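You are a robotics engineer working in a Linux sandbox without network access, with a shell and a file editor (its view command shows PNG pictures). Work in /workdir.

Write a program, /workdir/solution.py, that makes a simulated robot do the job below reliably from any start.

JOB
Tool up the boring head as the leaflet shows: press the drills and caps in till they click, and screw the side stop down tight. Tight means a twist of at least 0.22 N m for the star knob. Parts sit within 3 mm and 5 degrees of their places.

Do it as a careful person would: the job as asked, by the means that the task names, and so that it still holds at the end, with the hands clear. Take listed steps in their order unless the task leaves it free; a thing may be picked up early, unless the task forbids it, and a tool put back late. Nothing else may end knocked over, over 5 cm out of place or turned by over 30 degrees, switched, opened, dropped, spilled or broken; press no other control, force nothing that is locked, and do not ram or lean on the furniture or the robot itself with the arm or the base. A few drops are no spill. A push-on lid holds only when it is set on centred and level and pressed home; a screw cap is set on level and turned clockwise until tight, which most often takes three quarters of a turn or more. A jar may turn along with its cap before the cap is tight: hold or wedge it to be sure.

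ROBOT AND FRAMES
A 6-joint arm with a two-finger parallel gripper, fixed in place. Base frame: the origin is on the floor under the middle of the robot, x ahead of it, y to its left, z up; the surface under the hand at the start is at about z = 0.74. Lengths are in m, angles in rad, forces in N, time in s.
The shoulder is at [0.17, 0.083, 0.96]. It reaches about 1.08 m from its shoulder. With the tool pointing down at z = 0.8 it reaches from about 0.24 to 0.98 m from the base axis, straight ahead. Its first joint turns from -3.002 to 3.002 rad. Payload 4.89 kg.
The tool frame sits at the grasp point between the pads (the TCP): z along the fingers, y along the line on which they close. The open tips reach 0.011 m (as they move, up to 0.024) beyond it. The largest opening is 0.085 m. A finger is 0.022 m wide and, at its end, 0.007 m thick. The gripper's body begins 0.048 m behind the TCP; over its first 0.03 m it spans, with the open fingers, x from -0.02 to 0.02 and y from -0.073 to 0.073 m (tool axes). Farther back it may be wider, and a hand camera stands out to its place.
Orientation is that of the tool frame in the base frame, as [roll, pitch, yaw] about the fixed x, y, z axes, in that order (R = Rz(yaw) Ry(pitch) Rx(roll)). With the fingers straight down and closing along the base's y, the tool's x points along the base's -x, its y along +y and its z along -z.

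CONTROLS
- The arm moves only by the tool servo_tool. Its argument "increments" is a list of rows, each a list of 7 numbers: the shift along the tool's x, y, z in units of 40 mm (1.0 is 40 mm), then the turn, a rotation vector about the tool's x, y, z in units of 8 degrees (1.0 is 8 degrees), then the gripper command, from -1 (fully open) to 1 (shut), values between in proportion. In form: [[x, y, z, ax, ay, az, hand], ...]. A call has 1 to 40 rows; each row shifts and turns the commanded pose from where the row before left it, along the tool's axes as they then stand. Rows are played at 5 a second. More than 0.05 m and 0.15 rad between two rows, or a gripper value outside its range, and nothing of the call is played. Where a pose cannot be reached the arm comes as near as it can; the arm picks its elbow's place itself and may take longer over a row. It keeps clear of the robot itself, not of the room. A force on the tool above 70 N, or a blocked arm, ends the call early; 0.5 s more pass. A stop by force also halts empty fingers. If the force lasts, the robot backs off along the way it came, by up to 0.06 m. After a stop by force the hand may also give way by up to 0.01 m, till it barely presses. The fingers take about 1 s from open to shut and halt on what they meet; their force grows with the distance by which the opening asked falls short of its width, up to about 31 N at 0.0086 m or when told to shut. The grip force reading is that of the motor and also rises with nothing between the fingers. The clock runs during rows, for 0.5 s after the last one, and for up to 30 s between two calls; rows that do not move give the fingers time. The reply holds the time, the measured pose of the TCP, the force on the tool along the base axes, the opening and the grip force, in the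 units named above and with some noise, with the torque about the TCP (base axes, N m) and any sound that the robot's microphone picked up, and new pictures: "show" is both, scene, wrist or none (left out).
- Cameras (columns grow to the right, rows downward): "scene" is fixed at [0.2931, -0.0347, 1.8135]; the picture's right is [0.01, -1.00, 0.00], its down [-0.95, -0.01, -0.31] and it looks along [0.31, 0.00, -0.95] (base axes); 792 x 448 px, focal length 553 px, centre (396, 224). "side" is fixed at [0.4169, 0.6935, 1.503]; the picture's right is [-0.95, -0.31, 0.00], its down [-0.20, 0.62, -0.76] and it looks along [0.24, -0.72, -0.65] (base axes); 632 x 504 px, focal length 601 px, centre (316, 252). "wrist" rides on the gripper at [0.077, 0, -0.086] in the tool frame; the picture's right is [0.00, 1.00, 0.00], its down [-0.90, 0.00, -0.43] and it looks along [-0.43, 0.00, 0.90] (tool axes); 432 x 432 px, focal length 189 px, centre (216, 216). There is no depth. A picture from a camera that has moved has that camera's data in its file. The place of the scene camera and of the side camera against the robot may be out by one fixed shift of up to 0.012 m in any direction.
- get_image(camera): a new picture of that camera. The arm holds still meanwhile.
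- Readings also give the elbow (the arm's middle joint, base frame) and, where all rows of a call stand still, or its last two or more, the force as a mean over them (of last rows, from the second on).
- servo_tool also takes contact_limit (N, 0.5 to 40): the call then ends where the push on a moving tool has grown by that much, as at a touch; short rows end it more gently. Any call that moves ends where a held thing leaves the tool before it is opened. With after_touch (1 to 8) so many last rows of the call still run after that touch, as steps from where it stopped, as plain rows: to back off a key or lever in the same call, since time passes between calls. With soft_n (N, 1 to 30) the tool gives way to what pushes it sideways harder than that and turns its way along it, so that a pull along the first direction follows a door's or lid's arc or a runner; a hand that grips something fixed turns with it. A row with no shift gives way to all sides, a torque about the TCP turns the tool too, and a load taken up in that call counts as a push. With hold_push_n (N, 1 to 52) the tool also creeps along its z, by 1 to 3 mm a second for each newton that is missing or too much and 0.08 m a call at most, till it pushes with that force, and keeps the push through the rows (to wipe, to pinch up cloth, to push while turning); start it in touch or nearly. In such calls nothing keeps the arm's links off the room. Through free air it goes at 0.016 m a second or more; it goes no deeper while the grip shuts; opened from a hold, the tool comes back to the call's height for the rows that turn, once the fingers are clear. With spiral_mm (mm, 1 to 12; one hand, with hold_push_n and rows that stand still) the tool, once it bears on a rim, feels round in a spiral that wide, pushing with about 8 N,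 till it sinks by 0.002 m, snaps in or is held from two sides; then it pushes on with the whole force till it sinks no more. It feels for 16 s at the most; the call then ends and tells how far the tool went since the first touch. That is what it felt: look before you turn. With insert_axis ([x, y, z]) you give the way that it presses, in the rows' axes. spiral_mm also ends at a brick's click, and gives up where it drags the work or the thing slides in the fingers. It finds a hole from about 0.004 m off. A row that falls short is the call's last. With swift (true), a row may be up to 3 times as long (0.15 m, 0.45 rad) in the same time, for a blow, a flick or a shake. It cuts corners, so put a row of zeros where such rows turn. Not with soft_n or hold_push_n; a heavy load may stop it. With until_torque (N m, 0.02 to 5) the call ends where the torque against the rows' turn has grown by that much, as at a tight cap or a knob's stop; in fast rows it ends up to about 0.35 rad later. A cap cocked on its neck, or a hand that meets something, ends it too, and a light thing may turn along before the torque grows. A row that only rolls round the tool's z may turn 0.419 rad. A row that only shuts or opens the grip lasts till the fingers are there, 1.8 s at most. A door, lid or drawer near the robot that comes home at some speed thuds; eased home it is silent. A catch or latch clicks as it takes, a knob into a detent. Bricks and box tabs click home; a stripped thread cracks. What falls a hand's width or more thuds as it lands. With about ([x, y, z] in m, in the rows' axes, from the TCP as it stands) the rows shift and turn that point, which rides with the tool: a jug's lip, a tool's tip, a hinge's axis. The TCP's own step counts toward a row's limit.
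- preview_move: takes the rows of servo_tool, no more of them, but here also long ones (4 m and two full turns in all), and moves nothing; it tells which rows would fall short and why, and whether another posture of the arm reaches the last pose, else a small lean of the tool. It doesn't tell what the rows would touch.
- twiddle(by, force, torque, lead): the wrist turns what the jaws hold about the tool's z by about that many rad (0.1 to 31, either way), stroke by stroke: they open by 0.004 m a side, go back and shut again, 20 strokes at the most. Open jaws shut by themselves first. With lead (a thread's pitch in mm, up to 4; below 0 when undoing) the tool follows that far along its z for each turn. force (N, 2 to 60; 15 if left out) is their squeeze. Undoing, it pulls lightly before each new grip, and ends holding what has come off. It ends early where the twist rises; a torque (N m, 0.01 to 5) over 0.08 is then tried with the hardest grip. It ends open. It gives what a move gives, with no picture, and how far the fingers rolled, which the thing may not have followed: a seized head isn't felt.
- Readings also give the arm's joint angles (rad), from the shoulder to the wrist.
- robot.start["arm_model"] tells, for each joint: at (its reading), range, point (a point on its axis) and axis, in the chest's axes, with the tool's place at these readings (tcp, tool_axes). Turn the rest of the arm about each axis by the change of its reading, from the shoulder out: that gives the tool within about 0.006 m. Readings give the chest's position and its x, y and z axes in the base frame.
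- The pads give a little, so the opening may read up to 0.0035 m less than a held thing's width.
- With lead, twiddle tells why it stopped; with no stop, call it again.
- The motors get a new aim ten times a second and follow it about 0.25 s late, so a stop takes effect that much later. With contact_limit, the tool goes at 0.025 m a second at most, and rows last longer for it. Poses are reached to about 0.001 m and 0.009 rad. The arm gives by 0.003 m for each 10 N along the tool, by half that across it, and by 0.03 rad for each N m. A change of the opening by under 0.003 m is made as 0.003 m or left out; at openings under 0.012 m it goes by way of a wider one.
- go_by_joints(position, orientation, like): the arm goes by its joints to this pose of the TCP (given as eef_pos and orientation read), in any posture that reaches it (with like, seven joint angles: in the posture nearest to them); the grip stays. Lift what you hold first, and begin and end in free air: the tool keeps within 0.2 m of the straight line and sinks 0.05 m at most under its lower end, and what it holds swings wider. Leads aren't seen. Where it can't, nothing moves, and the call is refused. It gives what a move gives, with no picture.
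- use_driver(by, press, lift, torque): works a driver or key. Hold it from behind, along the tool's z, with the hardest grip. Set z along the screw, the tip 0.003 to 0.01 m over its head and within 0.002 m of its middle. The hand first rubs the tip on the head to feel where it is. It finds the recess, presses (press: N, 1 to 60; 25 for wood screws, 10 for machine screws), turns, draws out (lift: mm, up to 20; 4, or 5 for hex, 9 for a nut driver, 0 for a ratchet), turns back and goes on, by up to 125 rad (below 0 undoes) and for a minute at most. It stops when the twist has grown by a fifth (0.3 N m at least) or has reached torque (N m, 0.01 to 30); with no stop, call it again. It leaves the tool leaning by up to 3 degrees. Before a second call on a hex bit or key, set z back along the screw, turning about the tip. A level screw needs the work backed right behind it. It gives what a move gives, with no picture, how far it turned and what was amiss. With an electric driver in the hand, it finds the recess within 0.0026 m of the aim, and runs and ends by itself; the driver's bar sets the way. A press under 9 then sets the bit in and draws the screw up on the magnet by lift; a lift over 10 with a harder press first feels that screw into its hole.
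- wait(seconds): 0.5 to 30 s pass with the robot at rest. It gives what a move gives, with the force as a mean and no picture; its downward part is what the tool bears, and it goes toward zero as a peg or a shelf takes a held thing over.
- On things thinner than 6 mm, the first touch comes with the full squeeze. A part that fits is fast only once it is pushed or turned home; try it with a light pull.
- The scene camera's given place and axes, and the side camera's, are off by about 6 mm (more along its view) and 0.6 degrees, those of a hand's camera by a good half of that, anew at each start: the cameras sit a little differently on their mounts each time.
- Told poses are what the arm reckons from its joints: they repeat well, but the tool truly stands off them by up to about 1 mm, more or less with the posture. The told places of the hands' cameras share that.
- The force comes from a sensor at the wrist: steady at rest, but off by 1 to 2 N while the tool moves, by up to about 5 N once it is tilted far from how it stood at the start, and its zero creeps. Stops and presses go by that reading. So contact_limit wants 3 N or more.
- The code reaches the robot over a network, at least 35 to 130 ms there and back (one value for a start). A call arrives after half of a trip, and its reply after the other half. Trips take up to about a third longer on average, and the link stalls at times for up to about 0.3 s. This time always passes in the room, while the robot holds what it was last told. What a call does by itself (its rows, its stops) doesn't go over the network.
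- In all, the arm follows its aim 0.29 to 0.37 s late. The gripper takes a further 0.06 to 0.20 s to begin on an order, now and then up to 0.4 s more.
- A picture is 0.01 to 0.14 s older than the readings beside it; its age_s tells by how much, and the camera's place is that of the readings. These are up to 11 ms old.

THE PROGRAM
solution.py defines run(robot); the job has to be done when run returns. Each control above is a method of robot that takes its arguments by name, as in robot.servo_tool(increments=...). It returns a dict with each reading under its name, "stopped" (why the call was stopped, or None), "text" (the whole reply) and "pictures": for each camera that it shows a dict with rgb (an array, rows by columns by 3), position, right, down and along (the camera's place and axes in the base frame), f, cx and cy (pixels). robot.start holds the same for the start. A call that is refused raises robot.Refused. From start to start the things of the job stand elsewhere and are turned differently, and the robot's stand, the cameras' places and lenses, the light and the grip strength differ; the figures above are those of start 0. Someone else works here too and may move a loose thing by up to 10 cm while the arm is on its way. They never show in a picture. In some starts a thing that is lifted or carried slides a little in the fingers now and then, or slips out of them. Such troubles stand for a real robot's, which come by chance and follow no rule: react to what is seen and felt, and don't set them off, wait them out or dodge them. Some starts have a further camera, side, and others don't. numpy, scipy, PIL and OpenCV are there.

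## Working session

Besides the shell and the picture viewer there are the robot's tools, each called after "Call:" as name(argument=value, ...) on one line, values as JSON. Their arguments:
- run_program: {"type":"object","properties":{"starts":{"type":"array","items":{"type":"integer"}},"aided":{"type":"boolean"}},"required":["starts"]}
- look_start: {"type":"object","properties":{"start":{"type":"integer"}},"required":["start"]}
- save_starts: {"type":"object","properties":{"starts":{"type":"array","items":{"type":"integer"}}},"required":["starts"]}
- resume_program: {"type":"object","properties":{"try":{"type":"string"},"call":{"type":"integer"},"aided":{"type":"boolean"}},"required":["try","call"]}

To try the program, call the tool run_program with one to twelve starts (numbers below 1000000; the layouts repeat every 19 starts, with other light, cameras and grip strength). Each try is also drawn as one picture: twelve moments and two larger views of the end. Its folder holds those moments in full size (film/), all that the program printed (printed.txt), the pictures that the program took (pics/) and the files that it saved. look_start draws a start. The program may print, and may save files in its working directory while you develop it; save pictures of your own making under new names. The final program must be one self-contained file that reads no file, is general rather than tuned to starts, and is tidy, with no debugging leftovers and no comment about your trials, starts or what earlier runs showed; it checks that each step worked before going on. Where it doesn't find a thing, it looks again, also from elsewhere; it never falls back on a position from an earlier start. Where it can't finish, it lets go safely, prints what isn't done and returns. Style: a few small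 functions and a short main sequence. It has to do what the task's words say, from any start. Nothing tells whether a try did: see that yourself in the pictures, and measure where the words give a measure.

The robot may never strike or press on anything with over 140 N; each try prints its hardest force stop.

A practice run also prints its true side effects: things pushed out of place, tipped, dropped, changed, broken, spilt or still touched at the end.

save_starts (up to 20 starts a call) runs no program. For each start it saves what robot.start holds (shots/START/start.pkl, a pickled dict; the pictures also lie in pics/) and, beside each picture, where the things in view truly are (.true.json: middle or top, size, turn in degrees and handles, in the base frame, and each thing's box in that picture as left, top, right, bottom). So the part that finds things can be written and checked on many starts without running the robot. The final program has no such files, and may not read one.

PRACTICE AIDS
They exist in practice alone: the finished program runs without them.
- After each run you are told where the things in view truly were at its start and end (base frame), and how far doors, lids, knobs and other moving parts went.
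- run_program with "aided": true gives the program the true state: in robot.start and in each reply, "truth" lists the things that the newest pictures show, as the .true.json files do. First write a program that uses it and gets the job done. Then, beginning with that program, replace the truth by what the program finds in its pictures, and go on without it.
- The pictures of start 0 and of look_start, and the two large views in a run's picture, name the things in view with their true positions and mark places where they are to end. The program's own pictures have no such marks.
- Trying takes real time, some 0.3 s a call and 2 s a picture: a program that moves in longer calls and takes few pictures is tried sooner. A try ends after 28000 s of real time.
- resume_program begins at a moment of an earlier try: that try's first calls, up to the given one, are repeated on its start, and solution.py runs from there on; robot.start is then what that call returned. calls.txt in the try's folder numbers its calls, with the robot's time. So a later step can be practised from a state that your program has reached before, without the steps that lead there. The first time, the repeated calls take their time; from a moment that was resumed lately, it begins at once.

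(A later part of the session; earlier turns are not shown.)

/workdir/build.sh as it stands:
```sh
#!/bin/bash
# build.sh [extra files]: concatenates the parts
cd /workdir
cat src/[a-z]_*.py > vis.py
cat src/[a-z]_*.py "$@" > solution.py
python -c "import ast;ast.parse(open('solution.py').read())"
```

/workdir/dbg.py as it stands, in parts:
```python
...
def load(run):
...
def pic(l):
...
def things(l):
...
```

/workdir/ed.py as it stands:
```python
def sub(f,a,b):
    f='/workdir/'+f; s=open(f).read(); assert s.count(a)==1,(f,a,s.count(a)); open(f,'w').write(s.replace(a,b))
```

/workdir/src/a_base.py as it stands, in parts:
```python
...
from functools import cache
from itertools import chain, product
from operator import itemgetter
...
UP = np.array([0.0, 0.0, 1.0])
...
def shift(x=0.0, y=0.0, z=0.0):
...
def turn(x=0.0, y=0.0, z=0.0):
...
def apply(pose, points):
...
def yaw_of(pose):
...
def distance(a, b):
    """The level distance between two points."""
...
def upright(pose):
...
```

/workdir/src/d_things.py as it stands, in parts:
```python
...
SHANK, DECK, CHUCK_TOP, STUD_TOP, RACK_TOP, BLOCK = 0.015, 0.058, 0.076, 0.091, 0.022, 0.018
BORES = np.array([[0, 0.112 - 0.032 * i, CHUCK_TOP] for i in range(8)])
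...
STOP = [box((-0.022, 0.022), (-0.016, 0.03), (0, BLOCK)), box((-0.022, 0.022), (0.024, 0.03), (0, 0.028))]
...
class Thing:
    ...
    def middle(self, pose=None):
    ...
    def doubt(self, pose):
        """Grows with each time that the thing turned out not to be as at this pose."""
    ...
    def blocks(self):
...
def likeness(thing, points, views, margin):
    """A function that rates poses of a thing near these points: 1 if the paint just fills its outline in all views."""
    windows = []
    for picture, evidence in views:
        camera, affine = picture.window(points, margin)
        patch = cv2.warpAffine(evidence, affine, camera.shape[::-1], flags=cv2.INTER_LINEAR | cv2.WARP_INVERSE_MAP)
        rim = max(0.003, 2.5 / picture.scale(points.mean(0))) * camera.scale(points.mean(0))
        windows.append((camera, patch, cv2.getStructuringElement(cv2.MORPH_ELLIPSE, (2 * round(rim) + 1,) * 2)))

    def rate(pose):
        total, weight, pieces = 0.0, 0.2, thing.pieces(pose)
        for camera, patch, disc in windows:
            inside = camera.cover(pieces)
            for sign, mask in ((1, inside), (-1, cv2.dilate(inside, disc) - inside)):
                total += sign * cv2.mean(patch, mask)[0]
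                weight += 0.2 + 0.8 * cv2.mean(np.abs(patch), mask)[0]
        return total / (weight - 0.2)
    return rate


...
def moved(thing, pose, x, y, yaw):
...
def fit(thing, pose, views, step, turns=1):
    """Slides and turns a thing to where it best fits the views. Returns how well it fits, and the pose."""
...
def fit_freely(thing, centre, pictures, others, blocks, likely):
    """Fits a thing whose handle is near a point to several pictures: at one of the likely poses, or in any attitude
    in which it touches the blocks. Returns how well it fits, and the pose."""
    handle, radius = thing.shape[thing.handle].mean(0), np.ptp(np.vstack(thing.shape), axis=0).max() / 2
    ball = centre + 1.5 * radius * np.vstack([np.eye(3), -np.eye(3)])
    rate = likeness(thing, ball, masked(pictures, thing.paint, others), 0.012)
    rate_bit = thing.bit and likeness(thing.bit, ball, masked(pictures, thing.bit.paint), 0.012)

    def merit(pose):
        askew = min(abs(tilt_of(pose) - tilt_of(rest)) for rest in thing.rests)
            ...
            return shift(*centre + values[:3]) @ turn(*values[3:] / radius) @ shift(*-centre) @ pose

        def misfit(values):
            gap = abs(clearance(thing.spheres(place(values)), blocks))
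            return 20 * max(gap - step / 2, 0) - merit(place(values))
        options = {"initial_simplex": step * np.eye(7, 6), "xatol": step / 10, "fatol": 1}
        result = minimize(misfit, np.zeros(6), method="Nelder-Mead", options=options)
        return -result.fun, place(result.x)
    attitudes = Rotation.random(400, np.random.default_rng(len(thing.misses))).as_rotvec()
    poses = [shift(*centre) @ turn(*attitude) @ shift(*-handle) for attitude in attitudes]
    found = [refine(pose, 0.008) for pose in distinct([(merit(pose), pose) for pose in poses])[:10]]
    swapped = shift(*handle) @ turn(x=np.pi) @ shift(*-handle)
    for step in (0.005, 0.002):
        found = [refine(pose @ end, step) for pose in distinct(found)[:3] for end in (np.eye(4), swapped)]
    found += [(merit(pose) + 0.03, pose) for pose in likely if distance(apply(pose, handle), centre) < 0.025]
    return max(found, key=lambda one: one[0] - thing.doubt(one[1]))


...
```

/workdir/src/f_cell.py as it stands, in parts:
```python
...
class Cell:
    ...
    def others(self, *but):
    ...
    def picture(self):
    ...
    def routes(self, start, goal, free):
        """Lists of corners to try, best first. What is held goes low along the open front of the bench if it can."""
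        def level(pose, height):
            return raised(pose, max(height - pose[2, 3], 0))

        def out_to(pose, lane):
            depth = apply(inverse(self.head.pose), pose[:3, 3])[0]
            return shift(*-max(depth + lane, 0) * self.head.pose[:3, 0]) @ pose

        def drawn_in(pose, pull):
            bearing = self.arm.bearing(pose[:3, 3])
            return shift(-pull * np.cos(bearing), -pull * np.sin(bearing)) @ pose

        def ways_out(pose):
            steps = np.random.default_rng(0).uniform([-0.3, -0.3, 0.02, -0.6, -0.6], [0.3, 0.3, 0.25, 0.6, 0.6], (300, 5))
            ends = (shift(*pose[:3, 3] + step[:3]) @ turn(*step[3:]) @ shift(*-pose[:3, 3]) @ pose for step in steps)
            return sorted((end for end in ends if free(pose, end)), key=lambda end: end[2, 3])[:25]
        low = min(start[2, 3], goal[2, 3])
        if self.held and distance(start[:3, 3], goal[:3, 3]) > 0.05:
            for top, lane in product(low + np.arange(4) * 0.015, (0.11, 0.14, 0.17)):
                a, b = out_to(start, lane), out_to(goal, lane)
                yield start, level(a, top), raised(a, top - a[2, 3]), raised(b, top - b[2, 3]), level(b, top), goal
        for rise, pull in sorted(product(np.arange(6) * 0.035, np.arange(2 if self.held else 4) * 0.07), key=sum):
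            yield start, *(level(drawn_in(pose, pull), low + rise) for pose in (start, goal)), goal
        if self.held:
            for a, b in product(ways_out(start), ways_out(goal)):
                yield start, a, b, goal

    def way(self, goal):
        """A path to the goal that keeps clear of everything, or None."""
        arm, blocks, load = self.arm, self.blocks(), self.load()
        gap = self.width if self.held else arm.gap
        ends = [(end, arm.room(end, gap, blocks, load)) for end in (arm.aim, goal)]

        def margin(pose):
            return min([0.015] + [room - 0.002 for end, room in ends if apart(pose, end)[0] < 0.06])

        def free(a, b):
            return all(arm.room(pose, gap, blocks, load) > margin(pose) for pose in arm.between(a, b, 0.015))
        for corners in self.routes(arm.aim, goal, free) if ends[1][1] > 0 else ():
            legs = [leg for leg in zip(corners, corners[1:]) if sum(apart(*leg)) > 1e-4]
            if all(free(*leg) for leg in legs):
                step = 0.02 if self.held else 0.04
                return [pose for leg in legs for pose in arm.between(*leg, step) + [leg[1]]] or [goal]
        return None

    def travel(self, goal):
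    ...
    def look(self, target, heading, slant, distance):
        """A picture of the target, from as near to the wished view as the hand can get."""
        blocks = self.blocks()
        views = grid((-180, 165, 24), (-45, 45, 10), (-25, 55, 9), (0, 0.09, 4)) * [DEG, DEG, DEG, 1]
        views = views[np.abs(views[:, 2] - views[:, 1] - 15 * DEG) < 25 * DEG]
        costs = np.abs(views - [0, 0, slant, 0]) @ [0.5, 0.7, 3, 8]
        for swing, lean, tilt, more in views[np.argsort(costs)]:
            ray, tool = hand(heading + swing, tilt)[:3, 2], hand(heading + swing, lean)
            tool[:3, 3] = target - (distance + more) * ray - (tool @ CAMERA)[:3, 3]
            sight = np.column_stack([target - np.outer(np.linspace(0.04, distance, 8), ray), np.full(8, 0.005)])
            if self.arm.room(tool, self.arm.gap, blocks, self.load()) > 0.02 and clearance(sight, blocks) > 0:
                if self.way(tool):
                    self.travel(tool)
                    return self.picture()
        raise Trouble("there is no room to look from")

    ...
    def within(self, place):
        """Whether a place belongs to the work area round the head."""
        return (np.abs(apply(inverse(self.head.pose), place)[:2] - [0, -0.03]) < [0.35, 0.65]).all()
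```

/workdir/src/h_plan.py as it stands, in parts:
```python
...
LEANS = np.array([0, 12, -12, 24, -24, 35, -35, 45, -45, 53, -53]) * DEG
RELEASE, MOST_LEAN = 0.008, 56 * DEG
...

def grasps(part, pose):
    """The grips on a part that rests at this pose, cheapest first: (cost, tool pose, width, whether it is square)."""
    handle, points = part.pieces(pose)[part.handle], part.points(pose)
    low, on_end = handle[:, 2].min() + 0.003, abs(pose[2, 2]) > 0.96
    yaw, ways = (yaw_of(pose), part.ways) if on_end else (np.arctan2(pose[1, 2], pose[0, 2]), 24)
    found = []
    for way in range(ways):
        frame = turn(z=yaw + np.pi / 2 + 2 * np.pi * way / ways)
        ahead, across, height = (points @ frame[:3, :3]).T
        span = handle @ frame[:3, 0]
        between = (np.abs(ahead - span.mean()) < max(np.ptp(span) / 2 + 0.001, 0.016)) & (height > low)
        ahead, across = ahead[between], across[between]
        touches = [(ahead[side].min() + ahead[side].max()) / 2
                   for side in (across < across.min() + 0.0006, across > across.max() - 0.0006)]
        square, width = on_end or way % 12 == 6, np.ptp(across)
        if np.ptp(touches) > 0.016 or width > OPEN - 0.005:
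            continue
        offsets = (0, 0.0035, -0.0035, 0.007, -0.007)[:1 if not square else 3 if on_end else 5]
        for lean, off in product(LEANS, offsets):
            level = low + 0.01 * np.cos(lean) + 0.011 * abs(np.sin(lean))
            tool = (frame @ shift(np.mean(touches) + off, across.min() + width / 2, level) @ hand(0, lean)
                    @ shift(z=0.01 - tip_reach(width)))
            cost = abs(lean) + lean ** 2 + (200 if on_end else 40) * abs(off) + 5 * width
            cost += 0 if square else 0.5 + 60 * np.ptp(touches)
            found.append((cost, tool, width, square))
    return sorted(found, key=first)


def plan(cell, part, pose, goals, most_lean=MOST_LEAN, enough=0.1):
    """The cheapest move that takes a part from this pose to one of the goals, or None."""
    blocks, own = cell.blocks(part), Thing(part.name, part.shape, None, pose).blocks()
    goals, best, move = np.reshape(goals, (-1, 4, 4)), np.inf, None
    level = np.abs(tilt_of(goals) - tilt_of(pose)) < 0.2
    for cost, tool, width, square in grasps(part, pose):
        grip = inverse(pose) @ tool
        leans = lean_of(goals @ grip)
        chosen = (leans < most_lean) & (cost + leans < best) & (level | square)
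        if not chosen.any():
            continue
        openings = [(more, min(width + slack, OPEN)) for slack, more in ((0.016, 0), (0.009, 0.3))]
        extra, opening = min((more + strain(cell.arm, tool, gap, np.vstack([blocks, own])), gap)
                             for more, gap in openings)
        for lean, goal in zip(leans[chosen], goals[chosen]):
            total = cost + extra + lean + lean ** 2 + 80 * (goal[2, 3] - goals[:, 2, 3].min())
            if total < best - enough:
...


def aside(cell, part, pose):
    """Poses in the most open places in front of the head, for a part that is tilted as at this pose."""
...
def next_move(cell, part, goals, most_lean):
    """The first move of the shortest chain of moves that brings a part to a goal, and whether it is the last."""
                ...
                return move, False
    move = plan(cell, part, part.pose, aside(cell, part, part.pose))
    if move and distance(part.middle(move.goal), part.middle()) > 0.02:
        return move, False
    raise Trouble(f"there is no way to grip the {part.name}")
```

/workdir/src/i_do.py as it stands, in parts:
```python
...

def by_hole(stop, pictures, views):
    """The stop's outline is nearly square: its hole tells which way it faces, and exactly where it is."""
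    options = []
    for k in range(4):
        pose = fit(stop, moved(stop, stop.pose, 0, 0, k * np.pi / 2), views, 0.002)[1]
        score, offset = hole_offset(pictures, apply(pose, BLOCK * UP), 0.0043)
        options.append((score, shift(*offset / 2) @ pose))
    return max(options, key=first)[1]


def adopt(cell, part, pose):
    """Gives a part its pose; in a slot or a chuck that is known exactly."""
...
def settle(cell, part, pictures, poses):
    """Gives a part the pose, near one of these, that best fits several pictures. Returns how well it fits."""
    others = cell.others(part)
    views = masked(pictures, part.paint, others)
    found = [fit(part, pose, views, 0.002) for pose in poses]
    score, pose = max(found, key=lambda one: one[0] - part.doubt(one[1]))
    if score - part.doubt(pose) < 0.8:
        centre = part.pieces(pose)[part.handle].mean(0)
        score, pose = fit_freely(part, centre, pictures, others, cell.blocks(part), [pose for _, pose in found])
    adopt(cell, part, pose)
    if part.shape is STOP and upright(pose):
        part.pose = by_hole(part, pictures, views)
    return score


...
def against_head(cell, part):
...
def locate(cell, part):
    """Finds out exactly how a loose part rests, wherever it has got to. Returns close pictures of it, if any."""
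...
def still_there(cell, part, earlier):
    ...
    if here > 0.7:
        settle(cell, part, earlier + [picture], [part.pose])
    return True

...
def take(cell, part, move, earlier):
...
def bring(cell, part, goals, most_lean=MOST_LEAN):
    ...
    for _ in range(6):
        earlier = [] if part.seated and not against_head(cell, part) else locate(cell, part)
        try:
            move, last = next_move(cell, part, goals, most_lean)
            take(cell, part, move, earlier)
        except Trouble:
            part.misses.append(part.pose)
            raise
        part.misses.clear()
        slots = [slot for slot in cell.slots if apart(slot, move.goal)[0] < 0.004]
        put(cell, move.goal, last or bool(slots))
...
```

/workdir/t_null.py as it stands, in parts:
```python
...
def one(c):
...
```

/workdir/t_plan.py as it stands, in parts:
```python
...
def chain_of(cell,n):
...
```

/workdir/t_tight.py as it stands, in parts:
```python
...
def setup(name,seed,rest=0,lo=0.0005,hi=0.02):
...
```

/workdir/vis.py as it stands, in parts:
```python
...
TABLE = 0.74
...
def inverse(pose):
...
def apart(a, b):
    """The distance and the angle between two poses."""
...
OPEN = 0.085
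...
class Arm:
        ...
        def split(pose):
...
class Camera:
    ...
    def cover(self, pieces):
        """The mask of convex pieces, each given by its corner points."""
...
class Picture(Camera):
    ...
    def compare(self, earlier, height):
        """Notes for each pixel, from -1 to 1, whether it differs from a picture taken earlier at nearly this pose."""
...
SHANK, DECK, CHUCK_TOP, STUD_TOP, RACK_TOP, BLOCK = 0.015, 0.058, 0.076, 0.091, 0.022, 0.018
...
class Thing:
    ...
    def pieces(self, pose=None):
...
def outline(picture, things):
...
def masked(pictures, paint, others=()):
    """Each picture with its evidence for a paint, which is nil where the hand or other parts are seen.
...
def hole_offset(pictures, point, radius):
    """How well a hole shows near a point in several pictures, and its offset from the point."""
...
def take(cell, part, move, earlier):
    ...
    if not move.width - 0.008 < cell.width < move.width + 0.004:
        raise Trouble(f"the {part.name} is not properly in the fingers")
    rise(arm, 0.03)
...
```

```bash
cd /workdir && sed -n 324,346p runs/022_start50/dev.txt | cut -c1-170; sed -n 817,842p runs/022_start52/dev.txt | cut -c1-150
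```

```text
 FELL medium black drill [([-145.0, 29.0, 9.0], 90)]
> bring medium black drill
> locate medium black drill
  193 servo n=8  t=435 p=[0.7318, 0.1698, 0.8259] err=[-0.0, 0.2, -0.6] a=0.005 gap=85.1 F=[0, 0, 1]  
  194 pic wrist
  195 servo n=11  t=439 p=[0.674, 0.1456, 0.8091] err=[-0.3, -0.1, -0.7] a=0.008 gap=85.1 F=[1, 0, 0]  
  196 pic wrist
> settle medium black drill
< settle 0.8052 (array([0.6788, 0.1583, 0.7495]), 90)
< locate  (array([0.6788, 0.1583, 0.7495]), 90)
> next_move medium black drill
< last=True leans 45 45 width 19.0 open 35.0 goal [0.8244 0.0491 0.8023] cpu 0.1
> take medium black drill
  197 servo n=24  t=444 p=[0.6762, 0.1624, 0.8071] err=[-0.3, -0.3, -0.7] a=0.008 gap=35.6 F=[0, 0, 0]  
> still_there medium black drill
  198 pic wrist
> settle medium black drill
< settle 0.937 (array([0.6791, 0.1569, 0.7507]), 89)
< still_there 1.0 (array([0.6791, 0.1569, 0.7507]), 89)
  199 servo n=12 {'contact_limit': 8} t=450 p=[0.6672, 0.1576, 0.7933] err=[6.3, 4.5, 39.4] a=0.564 gap=35.6 F=[-1, 0, -1] row 9: the arm was blocked (forearm on somethin
< take TROUBLE the fingers met something beside the medium black drill
< bring TROUBLE the fingers met something beside the medium black drill
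Try 2: the fingers met something beside the medium black drill.
 FELL first cap [([-160.0, -122.0, 9.0], 90)]
> bring first cap
> locate first cap
  483 servo n=2  t=1212 p=[0.7769, 0.1901, 0.8944] err=[-0.2, -0.1, -0.5] a=0.006 gap=84.8 F=[0, -1, 0]  
  484 pic wrist
> search_head first cap
  485 servo n=12  t=1215 p=[0.7239, 0.1586, 0.9192] err=[-0.4, 0.1, -0.1] a=0.006 gap=84.8 F=[0, -1, 0]  
  486 pic wrist
  487 servo n=10  t=1218 p=[0.6795, 0.0987, 0.8954] err=[-0.2, 0.4, 0.2] a=0.003 gap=85.1 F=[1, -2, 0]  
  488 pic wrist
  489 servo n=5  t=1220 p=[0.7758, 0.0977, 0.9232] err=[-0.5, -0.6, -0.6] a=0.006 gap=85.1 F=[0, -1, 0]  
  490 pic wrist
  491 servo n=10  t=1223 p=[0.7244, 0.038, 0.9195] err=[0.1, -0.0, 0.2] a=0.006 gap=84.8 F=[1, -1, 0]  
  492 pic wrist
< search_head 1.0 (array([0.6552, 0.1937, 0.781 ]), 90)
< locate  (array([0.6552, 0.1937, 0.781 ]), 90)
> next_move first cap
< last=True leans 53 37 width 19.6 open 35.6 goal [0.7245 0.1763 0.802 ] cpu 0.3
> take first cap
  493 servo n=14  t=1230 p=[0.6311, 0.1865, 0.8371] err=[0.3, 0.7, -0.3] a=0.006 gap=35.2 F=[2, -1, 0]  
> still_there first cap
  494 pic wrist
< still_there 0.0 (array([0.6552, 0.1937, 0.781 ]), 90)
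< take TROUBLE the first cap is not where it was
< bring TROUBLE the first cap is not where it was
Try 2: the first cap is not where it was.
```

```bash
cd /workdir && cat > hv.py <<'E'
# hv.py RUN name n1 n2 ...: head views with change evidence and the pose adopted afterwards
from dbg import *
run,name,*ns=sys.argv[1:]; L=load(run); ns=[int(n) for n in ns]
W=[n for n in L if L[n][1]=='wrist']
refs=[L[n] for n in W if any('drill' in a for a,_ in L[n][8])][:4]
nxt=L[min(n for n in W if n>max(ns))]; th=next(t for t in things(nxt) if t.name==name)
ims=[]
for n in ns:
    l=L[n]; p=pic(l); r=min(refs,key=lambda r:sum(apart(r[3],l[3])))
    if sum(apart(r[3],l[3]))<0.03:
        q=pic(r); q.hidden|=outline(q,[t for t in things(r) if t.ways]); p.compare(q,TABLE+DECK)
    ev=masked([p],th.paint,[t for t in things(l) if t.name!=name])[0][1]
    e=cv2.cvtColor(((ev+1)*127).astype(np.uint8),cv2.COLOR_GRAY2BGR); im=l[2]['rgb'][:,:,::-1].copy()
    for a in (e,im):
        c,_=cv2.findContours(p.cover(th.pieces()),cv2.RETR_LIST,cv2.CHAIN_APPROX_NONE); cv2.drawContours(a,c,-1,(0,0,255),1)
    ims.append(np.vstack([im,e]))
cv2.imwrite('v/a.png',cv2.resize(np.hstack(ims),None,fx=0.8,fy=0.8,interpolation=cv2.INTER_AREA))
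E
OMP_NUM_THREADS=1 python hv.py 022_start52 "first cap" 486 488 490 492; sed -n 808,817p runs/022_start52/dev.txt | cut -c1-150; cat v/t1.txt
```

```text
  477 servo n=1  t=1194 p=[0.7501, -0.1518, 0.8187] err=[-0.4, -0.2, -0.3] a=0.004 gap=19.5 F=[0, -1, 0]   T:inhand err tool[0.2, -0.3, -0.4] tilt 0 y
  478 servo n=33  t=1201 p=[0.6383, 0.1773, 0.8742] err=[0.6, 0.8, 0.1] a=0.003 gap=19.5 F=[0, -2, -1]   T:inhand err tool[-0.1, -0.4, 0.1] tilt 0 yaw
  479 servo n=4  t=1203 p=[0.7178, 0.1773, 0.8751] err=[80.1, 0.8, 1.0] a=0.005 gap=27.5 F=[0, -1, 0]   T:inhand err tool[-141.2, -155.8, 85.7] tilt 1
< bring TROUBLE DROP 27
Try 1: DROP 27.
> find_fallen 
  480 servo n=2  t=1204 p=[0.7183, 0.1769, 0.9348] err=[0.5, -0.4, -0.3] a=0.002 gap=0.0 F=[0, -1, 0]  
  481 servo n=18  t=1208 p=[0.7738, 0.1924, 0.917] err=[-0.1, 0.2, -0.1] a=0.005 gap=84.8 F=[0, -1, 0]  
  482 pic wrist
 FELL first cap [([-160.0, -122.0, 9.0], 90)]
11 16 [ 62. 120.] c3 ax-176 yaw-176 FAIL
27 1 [ 62. -93.] c3 ax-127 yaw-127 FAIL
42 3 [  56. -104.] c2 ax-51 yaw-51 FAIL
```

View /workdir/v/a.png

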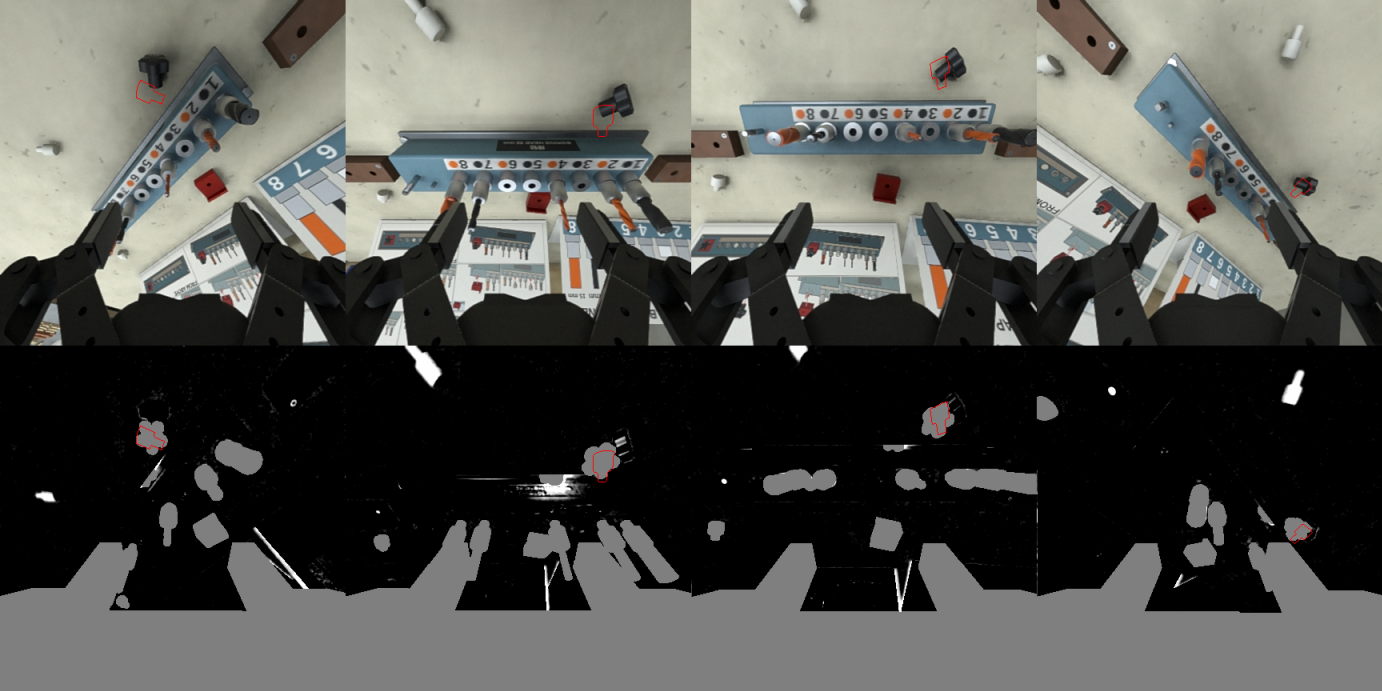

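```bash
cd /workdir && pkill -f t_tight.py; cat t_null.py; cat t_free.py; cat falls.py | head -40; cat t_grip.py
```

```text
from t_fall import *
from multiprocessing import Pool
ALL=list(falls.cases('021'))
def one(c):
    P,C,T,L=get(c); H=T[0].pose; part=mk(c['name']); others=[t for t in T if t.name!=c['name']]
    if any(t.name=='junk' and abs(apply(inverse(H),t.pose[:3,3])[0])<0.12 for t in others): return ''
    V=masked(P,part.paint,others); G=apply(H,grid((-0.08,0.08,41),(-0.25,0.2,113),(0.008,0.1,24)))
    votes=sum(p.sample(cv2.GaussianBlur(e,(0,0),4),G,-1) for p,e in V); g=G[np.argmax(votes)]
    d=np.linalg.norm(g-apply(H,np.array(c['T'][0])/1e3)) if c['T'] else 1
    B=np.array([[0,0,0,3,3,0,TABLE]]+[r for t in others if t.name!='junk' for r in t.blocks()])
    s=fit_freely(part,g,P,others,B)[0][0]
    return f"{'NEAR' if near(c) else 'far'}{'+' if d<0.03 else '-'} {''.join(w[0] for w in c['name'].split())} v{votes.max():.1f} s{s:.2f}"
if __name__=='__main__':
    cv2.setNumThreads(1)
    with Pool(2) as p: print(' | '.join(sorted(filter(None,p.map(one,ALL,5)))))
from t_fall import *
import time
from multiprocessing import Pool
def one(i):
    c=CASES[i]; P,C,T,L=get(c); H=T[0].pose; part=mk(c['name']); t0=time.time()
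    others=[t for t in T if t.name!=c['name']]
    for t in others:
        if t.name=='junk': t.ways=1; t.shape=[cylinder(0.016,0.05 if abs(apply(inverse(H),t.pose[:3,3])[0])<0.035 else 0,0.085 if abs(apply(inverse(H),t.pose[:3,3])[0])<0.035 else 0.02)]
    B=np.array([[0,0,0,3,3,0,TABLE]]+[r for t in others if t.name!='junk' for r in t.blocks()])
    V=masked(P,part.paint,others)
    G=apply(H,grid((-0.09,0.09,46),(-0.25,0.2,113),(0.008,0.1,24))); G=G[np.linalg.norm(G-apply(H,np.array(c['T'][0])/1e3),axis=1)<0.05]; centre=densest(V,G)
    s,p=fit_freely(part,centre,P+C[:int(sys.argv[1])],others,B,[H@shift(*b-SHANK*UP) for b in BORES])
    e=apply(inverse(H),part.middle(p))*1e3-c['T'][0]
    ims=[]; m=apply(H,np.array(c['T'][0])/1e3)
    for (q,ev),n in zip(V,c['pics']):
        cam,aff=q.window(np.array([m]),0.06,180); w=lambda a: cv2.warpAffine(a,aff,(180,180),flags=cv2.INTER_LINEAR|cv2.WARP_INVERSE_MAP)
        g=cv2.cvtColor(((w(ev)+1)*127).astype(np.uint8),cv2.COLOR_GRAY2BGR)
        for pc in part.pieces(p): cv2.drawContours(g,cv2.findContours(cam.cover([pc]),cv2.RETR_LIST,cv2.CHAIN_APPROX_NONE)[0],-1,(0,0,255),1)
        ims+=[cv2.convertScaleAbs(w(L[n][2]['rgb'][:,:,::-1].copy()),alpha=1.2),g]
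    pickle.dump((c['run'],c['name'],p,[(t.name,t.pose) for t in T if t.name!='junk' and t.name!=c['name']]),open(f'v/p{i}.pkl','wb'))
    cv2.putText(ims[0],str(i),(3,14),0,0.5,(0,255,255),1); cv2.imwrite(f'v/f{i}.png',np.hstack(ims))
    return f"{i} {''.join(w[0] for w in c['name'].split())} {s:.2f} err {np.round(e).astype(int)} tilt {np.arccos(p[2,2])/DEG:.0f}/{c['T'][1]} {time.time()-t0:.0f}s"+(' ***' if np.linalg.norm(e)>4.5 or (i in (1,12,14,22,23) and p[0,2]<0.8) or abs(np.arccos(p[2,2])/DEG-c['T'][1])>12 else '')
if __name__=='__main__':
    cv2.setNumThreads(1)
    with Pool(2) as p: print('\n'.join(p.map(one,[int(a) for a in sys.argv[2:]] or range(len(CASES)),1)))
import re,sys,glob,pickle
def cases(num):
    for d in sorted(glob.glob(f'runs/{num}_start*')):
        L=open(d+'/dev.txt').read().split('\n'); refs=None
        for i,l in enumerate(L):
            if l.startswith('> record_head'): refs=[int(x.split()[0]) for x in L[i:i+12] if ' pic ' in x][:4]
            if m:=re.match(r'Try \d: DROP (\d+)',l): back=int(m[1])
            if l.startswith(' WATCH'):
                j=next(k for k in range(i,len(L)) if L[k].startswith(' FELL'))
                pics=[int(x.split()[0]) for x in L[i:j] if ' pic ' in x]; T=eval(L[j][L[j].index('['):]); close=[]
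                if T:
                    e=next(k for k in range(j,len(L)) if L[k].startswith(' ENDW')); close=[int(x.split()[0]) for x in L[j:e] if ' pic ' in x]
                yield dict(run=d[5:],name=l[7:],back=back,refs=refs,pics=pics,close=close,T=T[0] if T else None)
if __name__=='__main__':
    C=sorted(cases(sys.argv[1]),key=lambda c:c['back'])
    for c in C: print(c['back'],c['run'][-2:],c['name'][:10],len(c['pics']),c['T'] and ([round(v) for v in c['T'][0]],c['T'][1]),end=' | ')
from t_plan import *
from multiprocessing import Pool
import re
def one(i):
    run,name,p,T=pickle.load(open(f'v/p{i}.pkl','rb')); cell=cell_from(int(run.split('start')[1])%19,T+[(name,p)]); H=cell.head.pose
    for n,step,*w in LEAFLET:
        if n==name: break
        t=cell.parts.get(n) or cell.add(__import__('dbg').mk(n)); t.pose=H@shift(*BORES[w[0]-1]-SHANK*UP) if w else H@shift(*STUD)
    for n,*_ in LEAFLET[:6]:
        if n not in cell.parts and n!=name: pass
    part=cell.parts[name]; t0=time.time(); m=np.round(apply(inverse(H),part.middle())*1e3); tl=tilt_of(p)/DEG
    return f"{i} {name} {m} {tl:.0f}: {chain_of(cell,name)} {time.time()-t0:.0f}s"
if __name__=='__main__':
    with Pool(2) as p: print('\n'.join(p.map(one,[int(a) for a in sys.argv[1:]] or range(31),1)))
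```

```bash
cd /workdir && python - <<'E'
from ed import sub
sub('src/d_things.py','''        windows.append((camera, patch, cv2.getStructuringElement(cv2.MORPH_ELLIPSE, (2 * round(rim) + 1,) * 2)))

    def rate(pose):
        total, weight, pieces = 0.0, 0.2, thing.pieces(pose)
        for camera, patch, disc in windows:
            inside = camera.cover(pieces)
            for sign, mask in ((1, inside), (-1, cv2.dilate(inside, disc) - inside)):
                total += sign * cv2.mean(patch, mask)[0]
                weight += 0.2 + 0.8 * cv2.mean(np.abs(patch), mask)[0]
        return total / (weight - 0.2)
    return rate
''','''        disc = cv2.getStructuringElement(cv2.MORPH_ELLIPSE, (2 * round(rim) + 1,) * 2)
        windows.append((camera, np.dstack([patch, np.abs(patch)]), disc))

    def rate(pose):
        total, weight, pieces = 0.0, 0.0, thing.pieces(pose)
        for camera, patch, disc in windows:
            inside = camera.cover(pieces)
            fill, seen = cv2.mean(patch, inside)[:2]
            spill, seen_round = min(2 * seen, 1) * np.array(cv2.mean(patch, cv2.dilate(inside, disc) - inside)[:2])
            total += fill - spill
            weight += 0.4 + 0.8 * (seen + seen_round)
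        return total / weight
    return rate
''')
sub('src/f_cell.py','''        if self.held:
            for a, b in product(ways_out(start), ways_out(goal)):
                yield start, a, b, goal

    def way(self, goal):
        """A path to the goal that keeps clear of everything, or None."""''','''        for a, b in product(ways_out(start), ways_out(goal)):
            yield start, a, b, goal

    def way(self, goal, tries=None):
        """A path to the goal that keeps clear of everything, or None."""''')
sub('src/f_cell.py','''        for corners in self.routes(arm.aim, goal, free) if ends[1][1] > 0 else ():''','''        for corners in islice(self.routes(arm.aim, goal, free), tries if ends[1][1] > 0 else 0):''')
sub('src/f_cell.py','''                if self.way(tool):
                    self.travel(tool)
                    return self.picture()''','''                if self.way(tool, 24):
                    self.travel(tool)
                    return self.picture()''')
sub('src/f_cell.py','< [0.35, 0.65]','< [0.45, 0.65]')
sub('src/a_base.py','import chain, product','import chain, islice, product')
sub('src/h_plan.py','''def grasps(part, pose):
    """The grips on a part that rests at this pose, cheapest first: (cost, tool pose, width, whether it is square)."""
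    handle, points = part.pieces(pose)[part.handle], part.points(pose)
    low, on_end = handle[:, 2].min() + 0.003, abs(pose[2, 2]) > 0.96
    yaw, ways = (yaw_of(pose), part.ways) if on_end else (np.arctan2(pose[1, 2], pose[0, 2]), 24)
    found = []
    for way in range(ways):
        frame = turn(z=yaw + np.pi / 2 + 2 * np.pi * way / ways)''','''def grasps(part, pose, loose):
    """The grips on a part that rests at this pose, cheapest first: (cost, tool pose, width, whether it is square).
    Loose grips may take it by any piece, askew, or with the edges of the pads."""
    pieces, points, on_end = part.pieces(pose), part.points(pose), abs(pose[2, 2]) > 0.96
    yaw = yaw_of(pose) if on_end else np.arctan2(pose[1, 2], pose[0, 2])
    ways, found = part.ways if on_end and not loose else 24, []
    for handle, way in product(pieces[:3] if loose else [pieces[part.handle]], range(ways)):
        frame, low = turn(z=yaw + np.pi / 2 + 2 * np.pi * way / ways), handle[:, 2].min() + 0.003''')
sub('src/h_plan.py','''        if np.ptp(touches) > 0.016 or width > OPEN - 0.005:
            continue
        offsets = (0, 0.0035, -0.0035, 0.007, -0.007)[:1 if not square else 3 if on_end else 5]
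        for lean, off in product(LEANS, offsets):
''','''        if np.ptp(touches) > 0.016 and not loose or width > OPEN - 0.005:
            continue
        offsets = (0, 0.0035, -0.0035, 0.007, -0.007)[:1 if not square else 3 if on_end else 5]
        for lean, off in product(LEANS, (0, 0.008, -0.008) if loose else offsets):
''')
sub('src/h_plan.py','''            cost += 0 if square else 0.5 + 60 * np.ptp(touches)
''','''            cost += 0 if square and not loose else 0.5 + 60 * np.ptp(touches)
''')
sub('src/h_plan.py','most_lean=MOST_LEAN, enough=0.1):','most_lean=MOST_LEAN, enough=0.1, loose=False):')
sub('src/h_plan.py','in grasps(part, pose):','in grasps(part, pose, loose):')
sub('src/h_plan.py','''    move = plan(cell, part, part.pose, aside(cell, part, part.pose))
    if move and distance(part.middle(move.goal), part.middle()) > 0.02:
        return move, False
''','''    for loose in (False, True):
        move = plan(cell, part, part.pose, aside(cell, part, part.pose), loose=loose)
        if move and distance(part.middle(move.goal), part.middle()) > 0.02:
            return move, False
''')
sub('src/i_do.py','''def by_hole(stop, pictures, views):
    """The stop's outline is nearly square: its hole tells which way it faces, and exactly where it is."""
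    options = []
    for k in range(4):
        pose = fit(stop, moved(stop, stop.pose, 0, 0, k * np.pi / 2), views, 0.002)[1]
        score, offset = hole_offset(pictures, apply(pose, BLOCK * UP), 0.0043)
        options.append((score, shift(*offset / 2) @ pose))
    return max(options, key=first)[1]
''','''def refit(cell, part, pose, pictures, turns=1):
    """Slides a part to where it best fits several pictures. The stop's outline is nearly square:
    its hole tells which of these quarter turns is right, and exactly where it is."""
    views = masked(pictures, part.paint, cell.others(part))
    if part.shape is not STOP or not upright(pose):
        return fit(part, pose, views, 0.002)
    options = []
    for k in range(turns):
        score, turned = fit(part, moved(part, pose, 0, 0, k * np.pi / 2), views, 0.002)
        hole, offset = hole_offset(pictures, apply(turned, BLOCK * UP), 0.0043)
        options.append((hole, score, shift(*offset / 2) @ turned))
    return max(options, key=first)[1:]
''')
sub('src/i_do.py','''    others = cell.others(part)
    views = masked(pictures, part.paint, others)
    found = [fit(part, pose, views, 0.002) for pose in poses]
    score, pose = max(found, key=lambda one: one[0] - part.doubt(one[1]))
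    if score - part.doubt(pose) < 0.8:
        centre = part.pieces(pose)[part.handle].mean(0)
        score, pose = fit_freely(part, centre, pictures, others, cell.blocks(part), [pose for _, pose in found])
    adopt(cell, part, pose)
    if part.shape is STOP and upright(pose):
        part.pose = by_hole(part, pictures, views)
    return score
''','''    found = [refit(cell, part, pose, pictures, turns=4) for pose in poses]
    score, pose = max(found, key=lambda one: one[0] - part.doubt(one[1]))
    if score - part.doubt(pose) < 0.8:
        centre, likely = part.pieces(pose)[part.handle].mean(0), [pose for _, pose in found]
        score, pose = fit_freely(part, centre, pictures, cell.others(part), cell.blocks(part), likely)
        if part.shape is STOP and upright(pose):
            pose = refit(cell, part, pose, pictures, turns=4)[1]
    adopt(cell, part, pose)
    return score
''')
sub('src/i_do.py','''        settle(cell, part, earlier + [picture], [part.pose])
''','''        part.pose = refit(cell, part, part.pose, earlier + [picture])[1]
''')
sub('src/i_do.py','''        earlier = [] if part.seated and not against_head(cell, part) else locate(cell, part)
        try:
            move, last = next_move(cell, part, goals, most_lean)
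            take(cell, part, move, earlier)
        except Trouble:
            part.misses.append(part.pose)
            raise
''','''        try:
            earlier = [] if part.seated and not against_head(cell, part) else locate(cell, part)
            move, last = next_move(cell, part, goals, most_lean)
            take(cell, part, move, earlier)
        except Trouble:
            part.misses.append(part.pose)
            part.seated = False
            raise
''')
sub('t_null.py','fit_freely(part,g,P,others,B)[0][0]','fit_freely(part,g,P,others,B,[H@shift(*b-SHANK*UP) for b in BORES])[0]')
sub('t_null.py','(-0.08,0.08,41)','(-0.08,0.04,31)')
E
./build.sh dev.py; time OMP_NUM_THREADS=1 timeout 560 python t_null.py
```

```text
NEAR+ fc v1.5 s0.61 | NEAR+ fc v2.2 s0.70 | NEAR+ mbd v1.4 s0.18 | NEAR+ mbd v2.5 s0.67 | NEAR+ mbd v3.1 s0.93 | NEAR+ mod v2.4 s0.60 | NEAR+ mod v2.8 s0.90 | NEAR+ tbd v2.7 s0.87 | NEAR+ tbd v2.7 s0.92 | NEAR+ tod v3.0 s0.69 | NEAR+ tod v3.1 s1.01 | NEAR+ tod v3.4 s1.09 | far+ tbd v2.9 s1.11 | far+ tbd v3.1 s1.01 | far- mbd v0.3 s0.04 | far- mod v0.0 s0.04 | far- mod v0.3 s0.11 | far- mod v0.4 s0.12 | far- mod v1.5 s1.06 | far- tbd v-0.1 s0.07 | far- tbd v0.0 s0.04 | far- tbd v0.3 s0.05 | far- tbd v0.4 s0.06 | far- tbd v0.4 s0.07 | far- tbd v0.5 s0.09 | far- tbd v0.6 s0.10 | far- tbd v1.9 s0.81 | far- tod v-0.0 s-0.04 | far- tod v0.2 s0.02 | far- tod v0.3 s0.20 | far- tod v0.5 s0.11 | far- tod v2.7 s0.37 | far- tod v3.3 s0.36
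real	1m18.399s
user	2m26.489s
sys	0m1.138s
```

```bash
cd /workdir && (OMP_NUM_THREADS=1 timeout 560 python t_free.py 2 | awk '{printf "%s%s", ($0 ~ /\*\*\*/ ? "\n" $0 "\n" : $1":"$3" "), ""}'); echo; OMP_NUM_THREADS=1 python t_drills2.py | grep -c BAD
```

```text
0:0.80 
1 mbd 0.19 err [-25   0 -16] tilt 169/89 3s ***
2:0.82 3:0.87 4:0.66 5:0.65 6:0.93 7:0.88 8:1.00 9:0.88 10:0.90 11:0.90 
12 mbd 0.16 err [-28   7  16] tilt 3/90 4s ***
13:0.48 14:0.41 15:0.73 16:0.45 17:0.93 18:0.66 19:0.97 20:0.71 21:0.66 22:0.56 23:0.45 24:0.65 25:0.68 26:0.86 27:1.09 28:0.97 29:0.53 30:0.89 
0
```

```bash
cd /workdir && cat > t_tight2.py <<'E'
from t_tight import *
for a in sys.argv[1:]:
    name,k=a.split(':'); name={'s':'side stop','k':'star knob','c':'first cap'}[name]
    s,cell,part,c=setup(name,int(k)); t0=time.time(); print(a,np.round(apply(inverse(cell.head.pose),part.middle())[:2]*1e3),chain_of(cell,name),round(time.time()-t0),flush=True)
E
(OMP_NUM_THREADS=1 python t_tight2.py s:1 s:11 s:42 k:1 k:11 k:42 k:53 > v/t2.txt &); OMP_NUM_THREADS=1 timeout 500 python t_tight2.py c:11 c:27 c:42; cat v/t2.txt
```

```text
c:11 [ 62. 120.] FAIL 12
c:27 [ 62. -93.] [0,0 w20 r15,15 z162][-35,55 w20 r11,8 z77][0,0 w20 r10,8 z134] 16
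c:42 [  56. -104.] [0,0 w26 r4,10 z197][-35,55 w20 r10,8 z89][12,12 w20 r10,10 z221] 10
s:1 [  76. -133.] [0,0 w46 r12,11 z130][0,0 w44 r13,10 z133] 7
s:11 [72.  3.] [0,0 w56 r13,12 z128][0,0 w44 r13,10 z133] 4
s:42 [76. 83.] [-12,-12 w48 r4,11 z196][0,0 w44 r13,10 z133] 2
k:1 [57. 65.] [0,0 w37 r6,31 z216][0,0 w36 r25,14 z153] 2
k:11 [ 62. 120.] [0,0 w37 r9,31 z111][0,0 w36 r25,21 z153] 8
k:42 [  56. -104.] [0,0 w37 r5,31 z216][0,0 w36 r25,21 z153] 3
k:53 [ 73. 141.] [0,0 w36 r17,14 z176] 5
```

```bash
cd /workdir; python -c "
import cv2,numpy as np
cv2.imwrite('v/a.png',np.vstack([cv2.imread(f'v/f{i}.png') for i in (1,12,14,23)]))"
```

```text
(no output)
```

View /workdir/v/a.png

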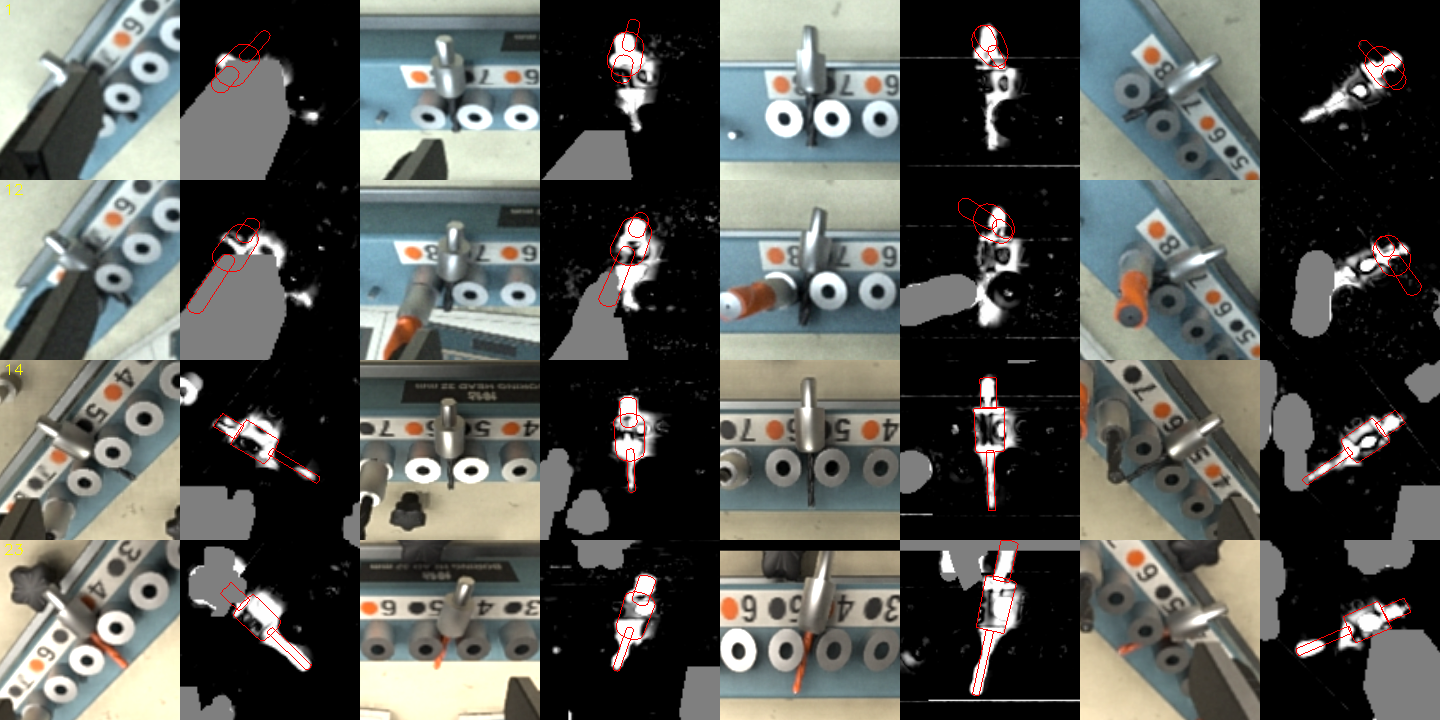

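```bash
cd /workdir && python - <<'E'
from ed import sub
sub('src/d_things.py','''    attitudes = Rotation.random(400, np.random.default_rng(len(thing.misses))).as_rotvec()
    poses = [shift(*centre) @ turn(*attitude) @ shift(*-handle) for attitude in attitudes]
''','''    attitudes = Rotation.random(500, np.random.default_rng(len(thing.misses))).as_rotvec()
    poses = [shift(*centre) @ turn(*attitude) @ shift(*-piece.mean(0))
             for attitude in attitudes for piece in thing.shape[:3]]
''')
sub('src/d_things.py','"""Fits a thing whose handle is near a point to several pictures:','"""Fits a thing that is near a point to several pictures:')
sub('src/d_things.py','distance(apply(pose, handle), centre) < 0.025]','distance(apply(pose, handle), centre) < 0.03]')
E
./build.sh dev.py; (OMP_NUM_THREADS=1 timeout 560 python t_free.py 2 | awk '{printf "%s%s", ($0 ~ /\*\*\*/ ? "\n" $0 "\n" : $1":"$3" "), ""}'); echo; (OMP_NUM_THREADS=1 timeout 560 python t_free.py 0 | awk '{printf "%s%s", ($0 ~ /\*\*\*/ ? "\n" $0 "\n" : $1":"$3" "), ""}')
```

```text
0:0.80 1:0.44 2:0.82 3:0.87 4:0.66 5:0.65 6:0.93 7:0.88 8:1.00 9:0.88 10:0.90 11:0.90 
12 mbd 0.15 err [-27   6  16] tilt 5/90 6s ***
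13:0.48 14:0.41 15:0.73 16:0.45 17:0.93 18:0.66 19:0.97 20:0.71 21:0.66 22:0.56 23:0.45 24:0.65 25:0.68 26:0.86 27:1.09 28:0.97 29:0.53 30:0.89 
0:0.87 1:0.48 2:0.79 3:0.87 4:0.69 5:0.76 6:0.89 7:0.89 8:1.01 9:0.87 10:0.89 11:0.90 
12 mbd 0.19 err [-13  15   0] tilt 90/90 4s ***
13:0.57 14:0.45 15:0.71 16:0.53 17:0.92 18:0.67 19:0.97 20:0.70 
21 sk 0.48 err [2 0 7] tilt 69/69 6s ***
22:0.60 23:0.47 24:0.70 25:0.76 26:0.84 27:1.09 28:0.93 29:0.60 30:0.87 
```

```bash
cd /workdir && for s in 53 54 56 57; do echo == $s; grep -nE "^(Try|LOST| FELL)" runs/022_start$s/dev.txt | grep -v DROP | sed -E 's/Try ([0-9]+): (the )?/\1 /; s/\.0//g; s/ drill//; s/is not properly in the fingers/NPIF/; s/there is no way to grip the.*/NOGRIP/; s/fingers met something.*/MET/; s/[][()]//g' | cut -c1-60 | tr '\n' '|'; echo; done
```

```text
== 53
63: FELL thick black -103, 174, 8, 93|120: FELL thick orange -122, -35, 8, 93|172: FELL medium orange -114, 186, 9, 90|224: FELL medium black -135, -131, 9, 90|245:2 medium black NPIF.|302: FELL thin orange -252, 484, -731, 90|341:2 gone.|360:3 NOGRIP|385:4 gone.|402:5 gone.|419:6 gone.|436:7 gone.|437:LOST thin orange -252, 484, -731, 90|459: FELL thin black -82, 24, 9, 90|550: FELL first cap 437, -793, -731, 90|577:2 first cap NPIF.|610:3 first cap NPIF.|643:4 first cap NPIF.|676:5 first cap NPIF.|699:6 gone.|726:7 first cap NPIF.|727:LOST first cap 437, -793, -731, 90|774: FELL second cap -228, -158, 15, 180|801:2 second cap NPIF.|834:3 second cap NPIF.|865:4 second cap is not where it was.|986: FELL side stop -103, -232, 13, 0|1044:1 star knob NPIF.|1139: FELL star knob -132, -150, 15, 180|
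== 54
64: FELL thick black 17, 187, 8, 93|141: FELL thick orange -75, -46, 8, 93|218: FELL medium orange -16, 77, 77, 62|239:2 there is no room to look from.|246:3 NOGRIP|253:4 NOGRIP|260:5 NOGRIP|267:6 NOGRIP|274:7 NOGRIP|275:LOST medium orange -16, 77, 77, 62|297: FELL medium black -340, 535, -731, 90|330:2 gone.|
== 56
63: FELL thick black 19, 183, 8, 93|112:2 arm did not get there: stopped in row 8: the held thin|170: FELL thick orange 125, -210, 8, 93|194:2 arm did not get there: stopped in row 1: the held thin|272:1 medium orange has slipped.|324:2 arm did not get there: stopped in row 35: the held thi|352:3 arm did not get there: stopped in row 10: the held thi|404:1 arm did not get there: stopped in row 6: the held thin|466: FELL thin orange -156, 58, 8, 90|534: FELL thin black 0, -79, 98, 0|631:1 NOGRIP|646:2 NOGRIP|661:3 NOGRIP|676:4 NOGRIP|741:5 arm did not get there: stopped in row 26: the held thi|768:6 first cap NPIF.|840:7 arm did not get there: stopped in row 27: the held thi|841:LOST first cap 26, -405, 22, 0|862:1 second cap is not where it was.|895:2 second cap NPIF.|923:3 second cap NPIF.|974:4 second cap NPIF.|1051: FELL second cap -75, -147, 14, 180|1097:6 second cap NPIF.|1206: FELL side stop -151, -231, 12, 0|1233:2 side stop NPIF.|1345:1 arm did not get there: stopped in row 23: the held th|
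== 57
63: FELL thick black 148, 100, 8, 93|88:2 thick black has slipped.|168:1 arm did not get there: stopped in row 19: the held thi|216:2 thick orange NPIF.|278: FELL medium orange -122, 35, 9, 90|330: FELL medium black -10, -63, 67, 89|383:2 arm did not get there: stopped in row 7: the held thin|413:3 arm did not get there: stopped in row 11: the held thi|497: FELL thin orange -22, 16, 96, 0|525:2 thin orange has slipped.|588: FELL thin black -126, -1, 9, 90|643:1 first cap NPIF.|719: FELL first cap -33, 48, 73, 0|802: FELL second cap |823:2 second cap NPIF.|849:3 second cap is not where it was.|939:4 arm did not get there: stopped in row 6: the held thin|1022: FELL side stop -118, -141, 21, 90|1077: FELL star knob -279, -339, 14, 68|1142:2 arm did not get there: stopped in row 26: the held th|
```

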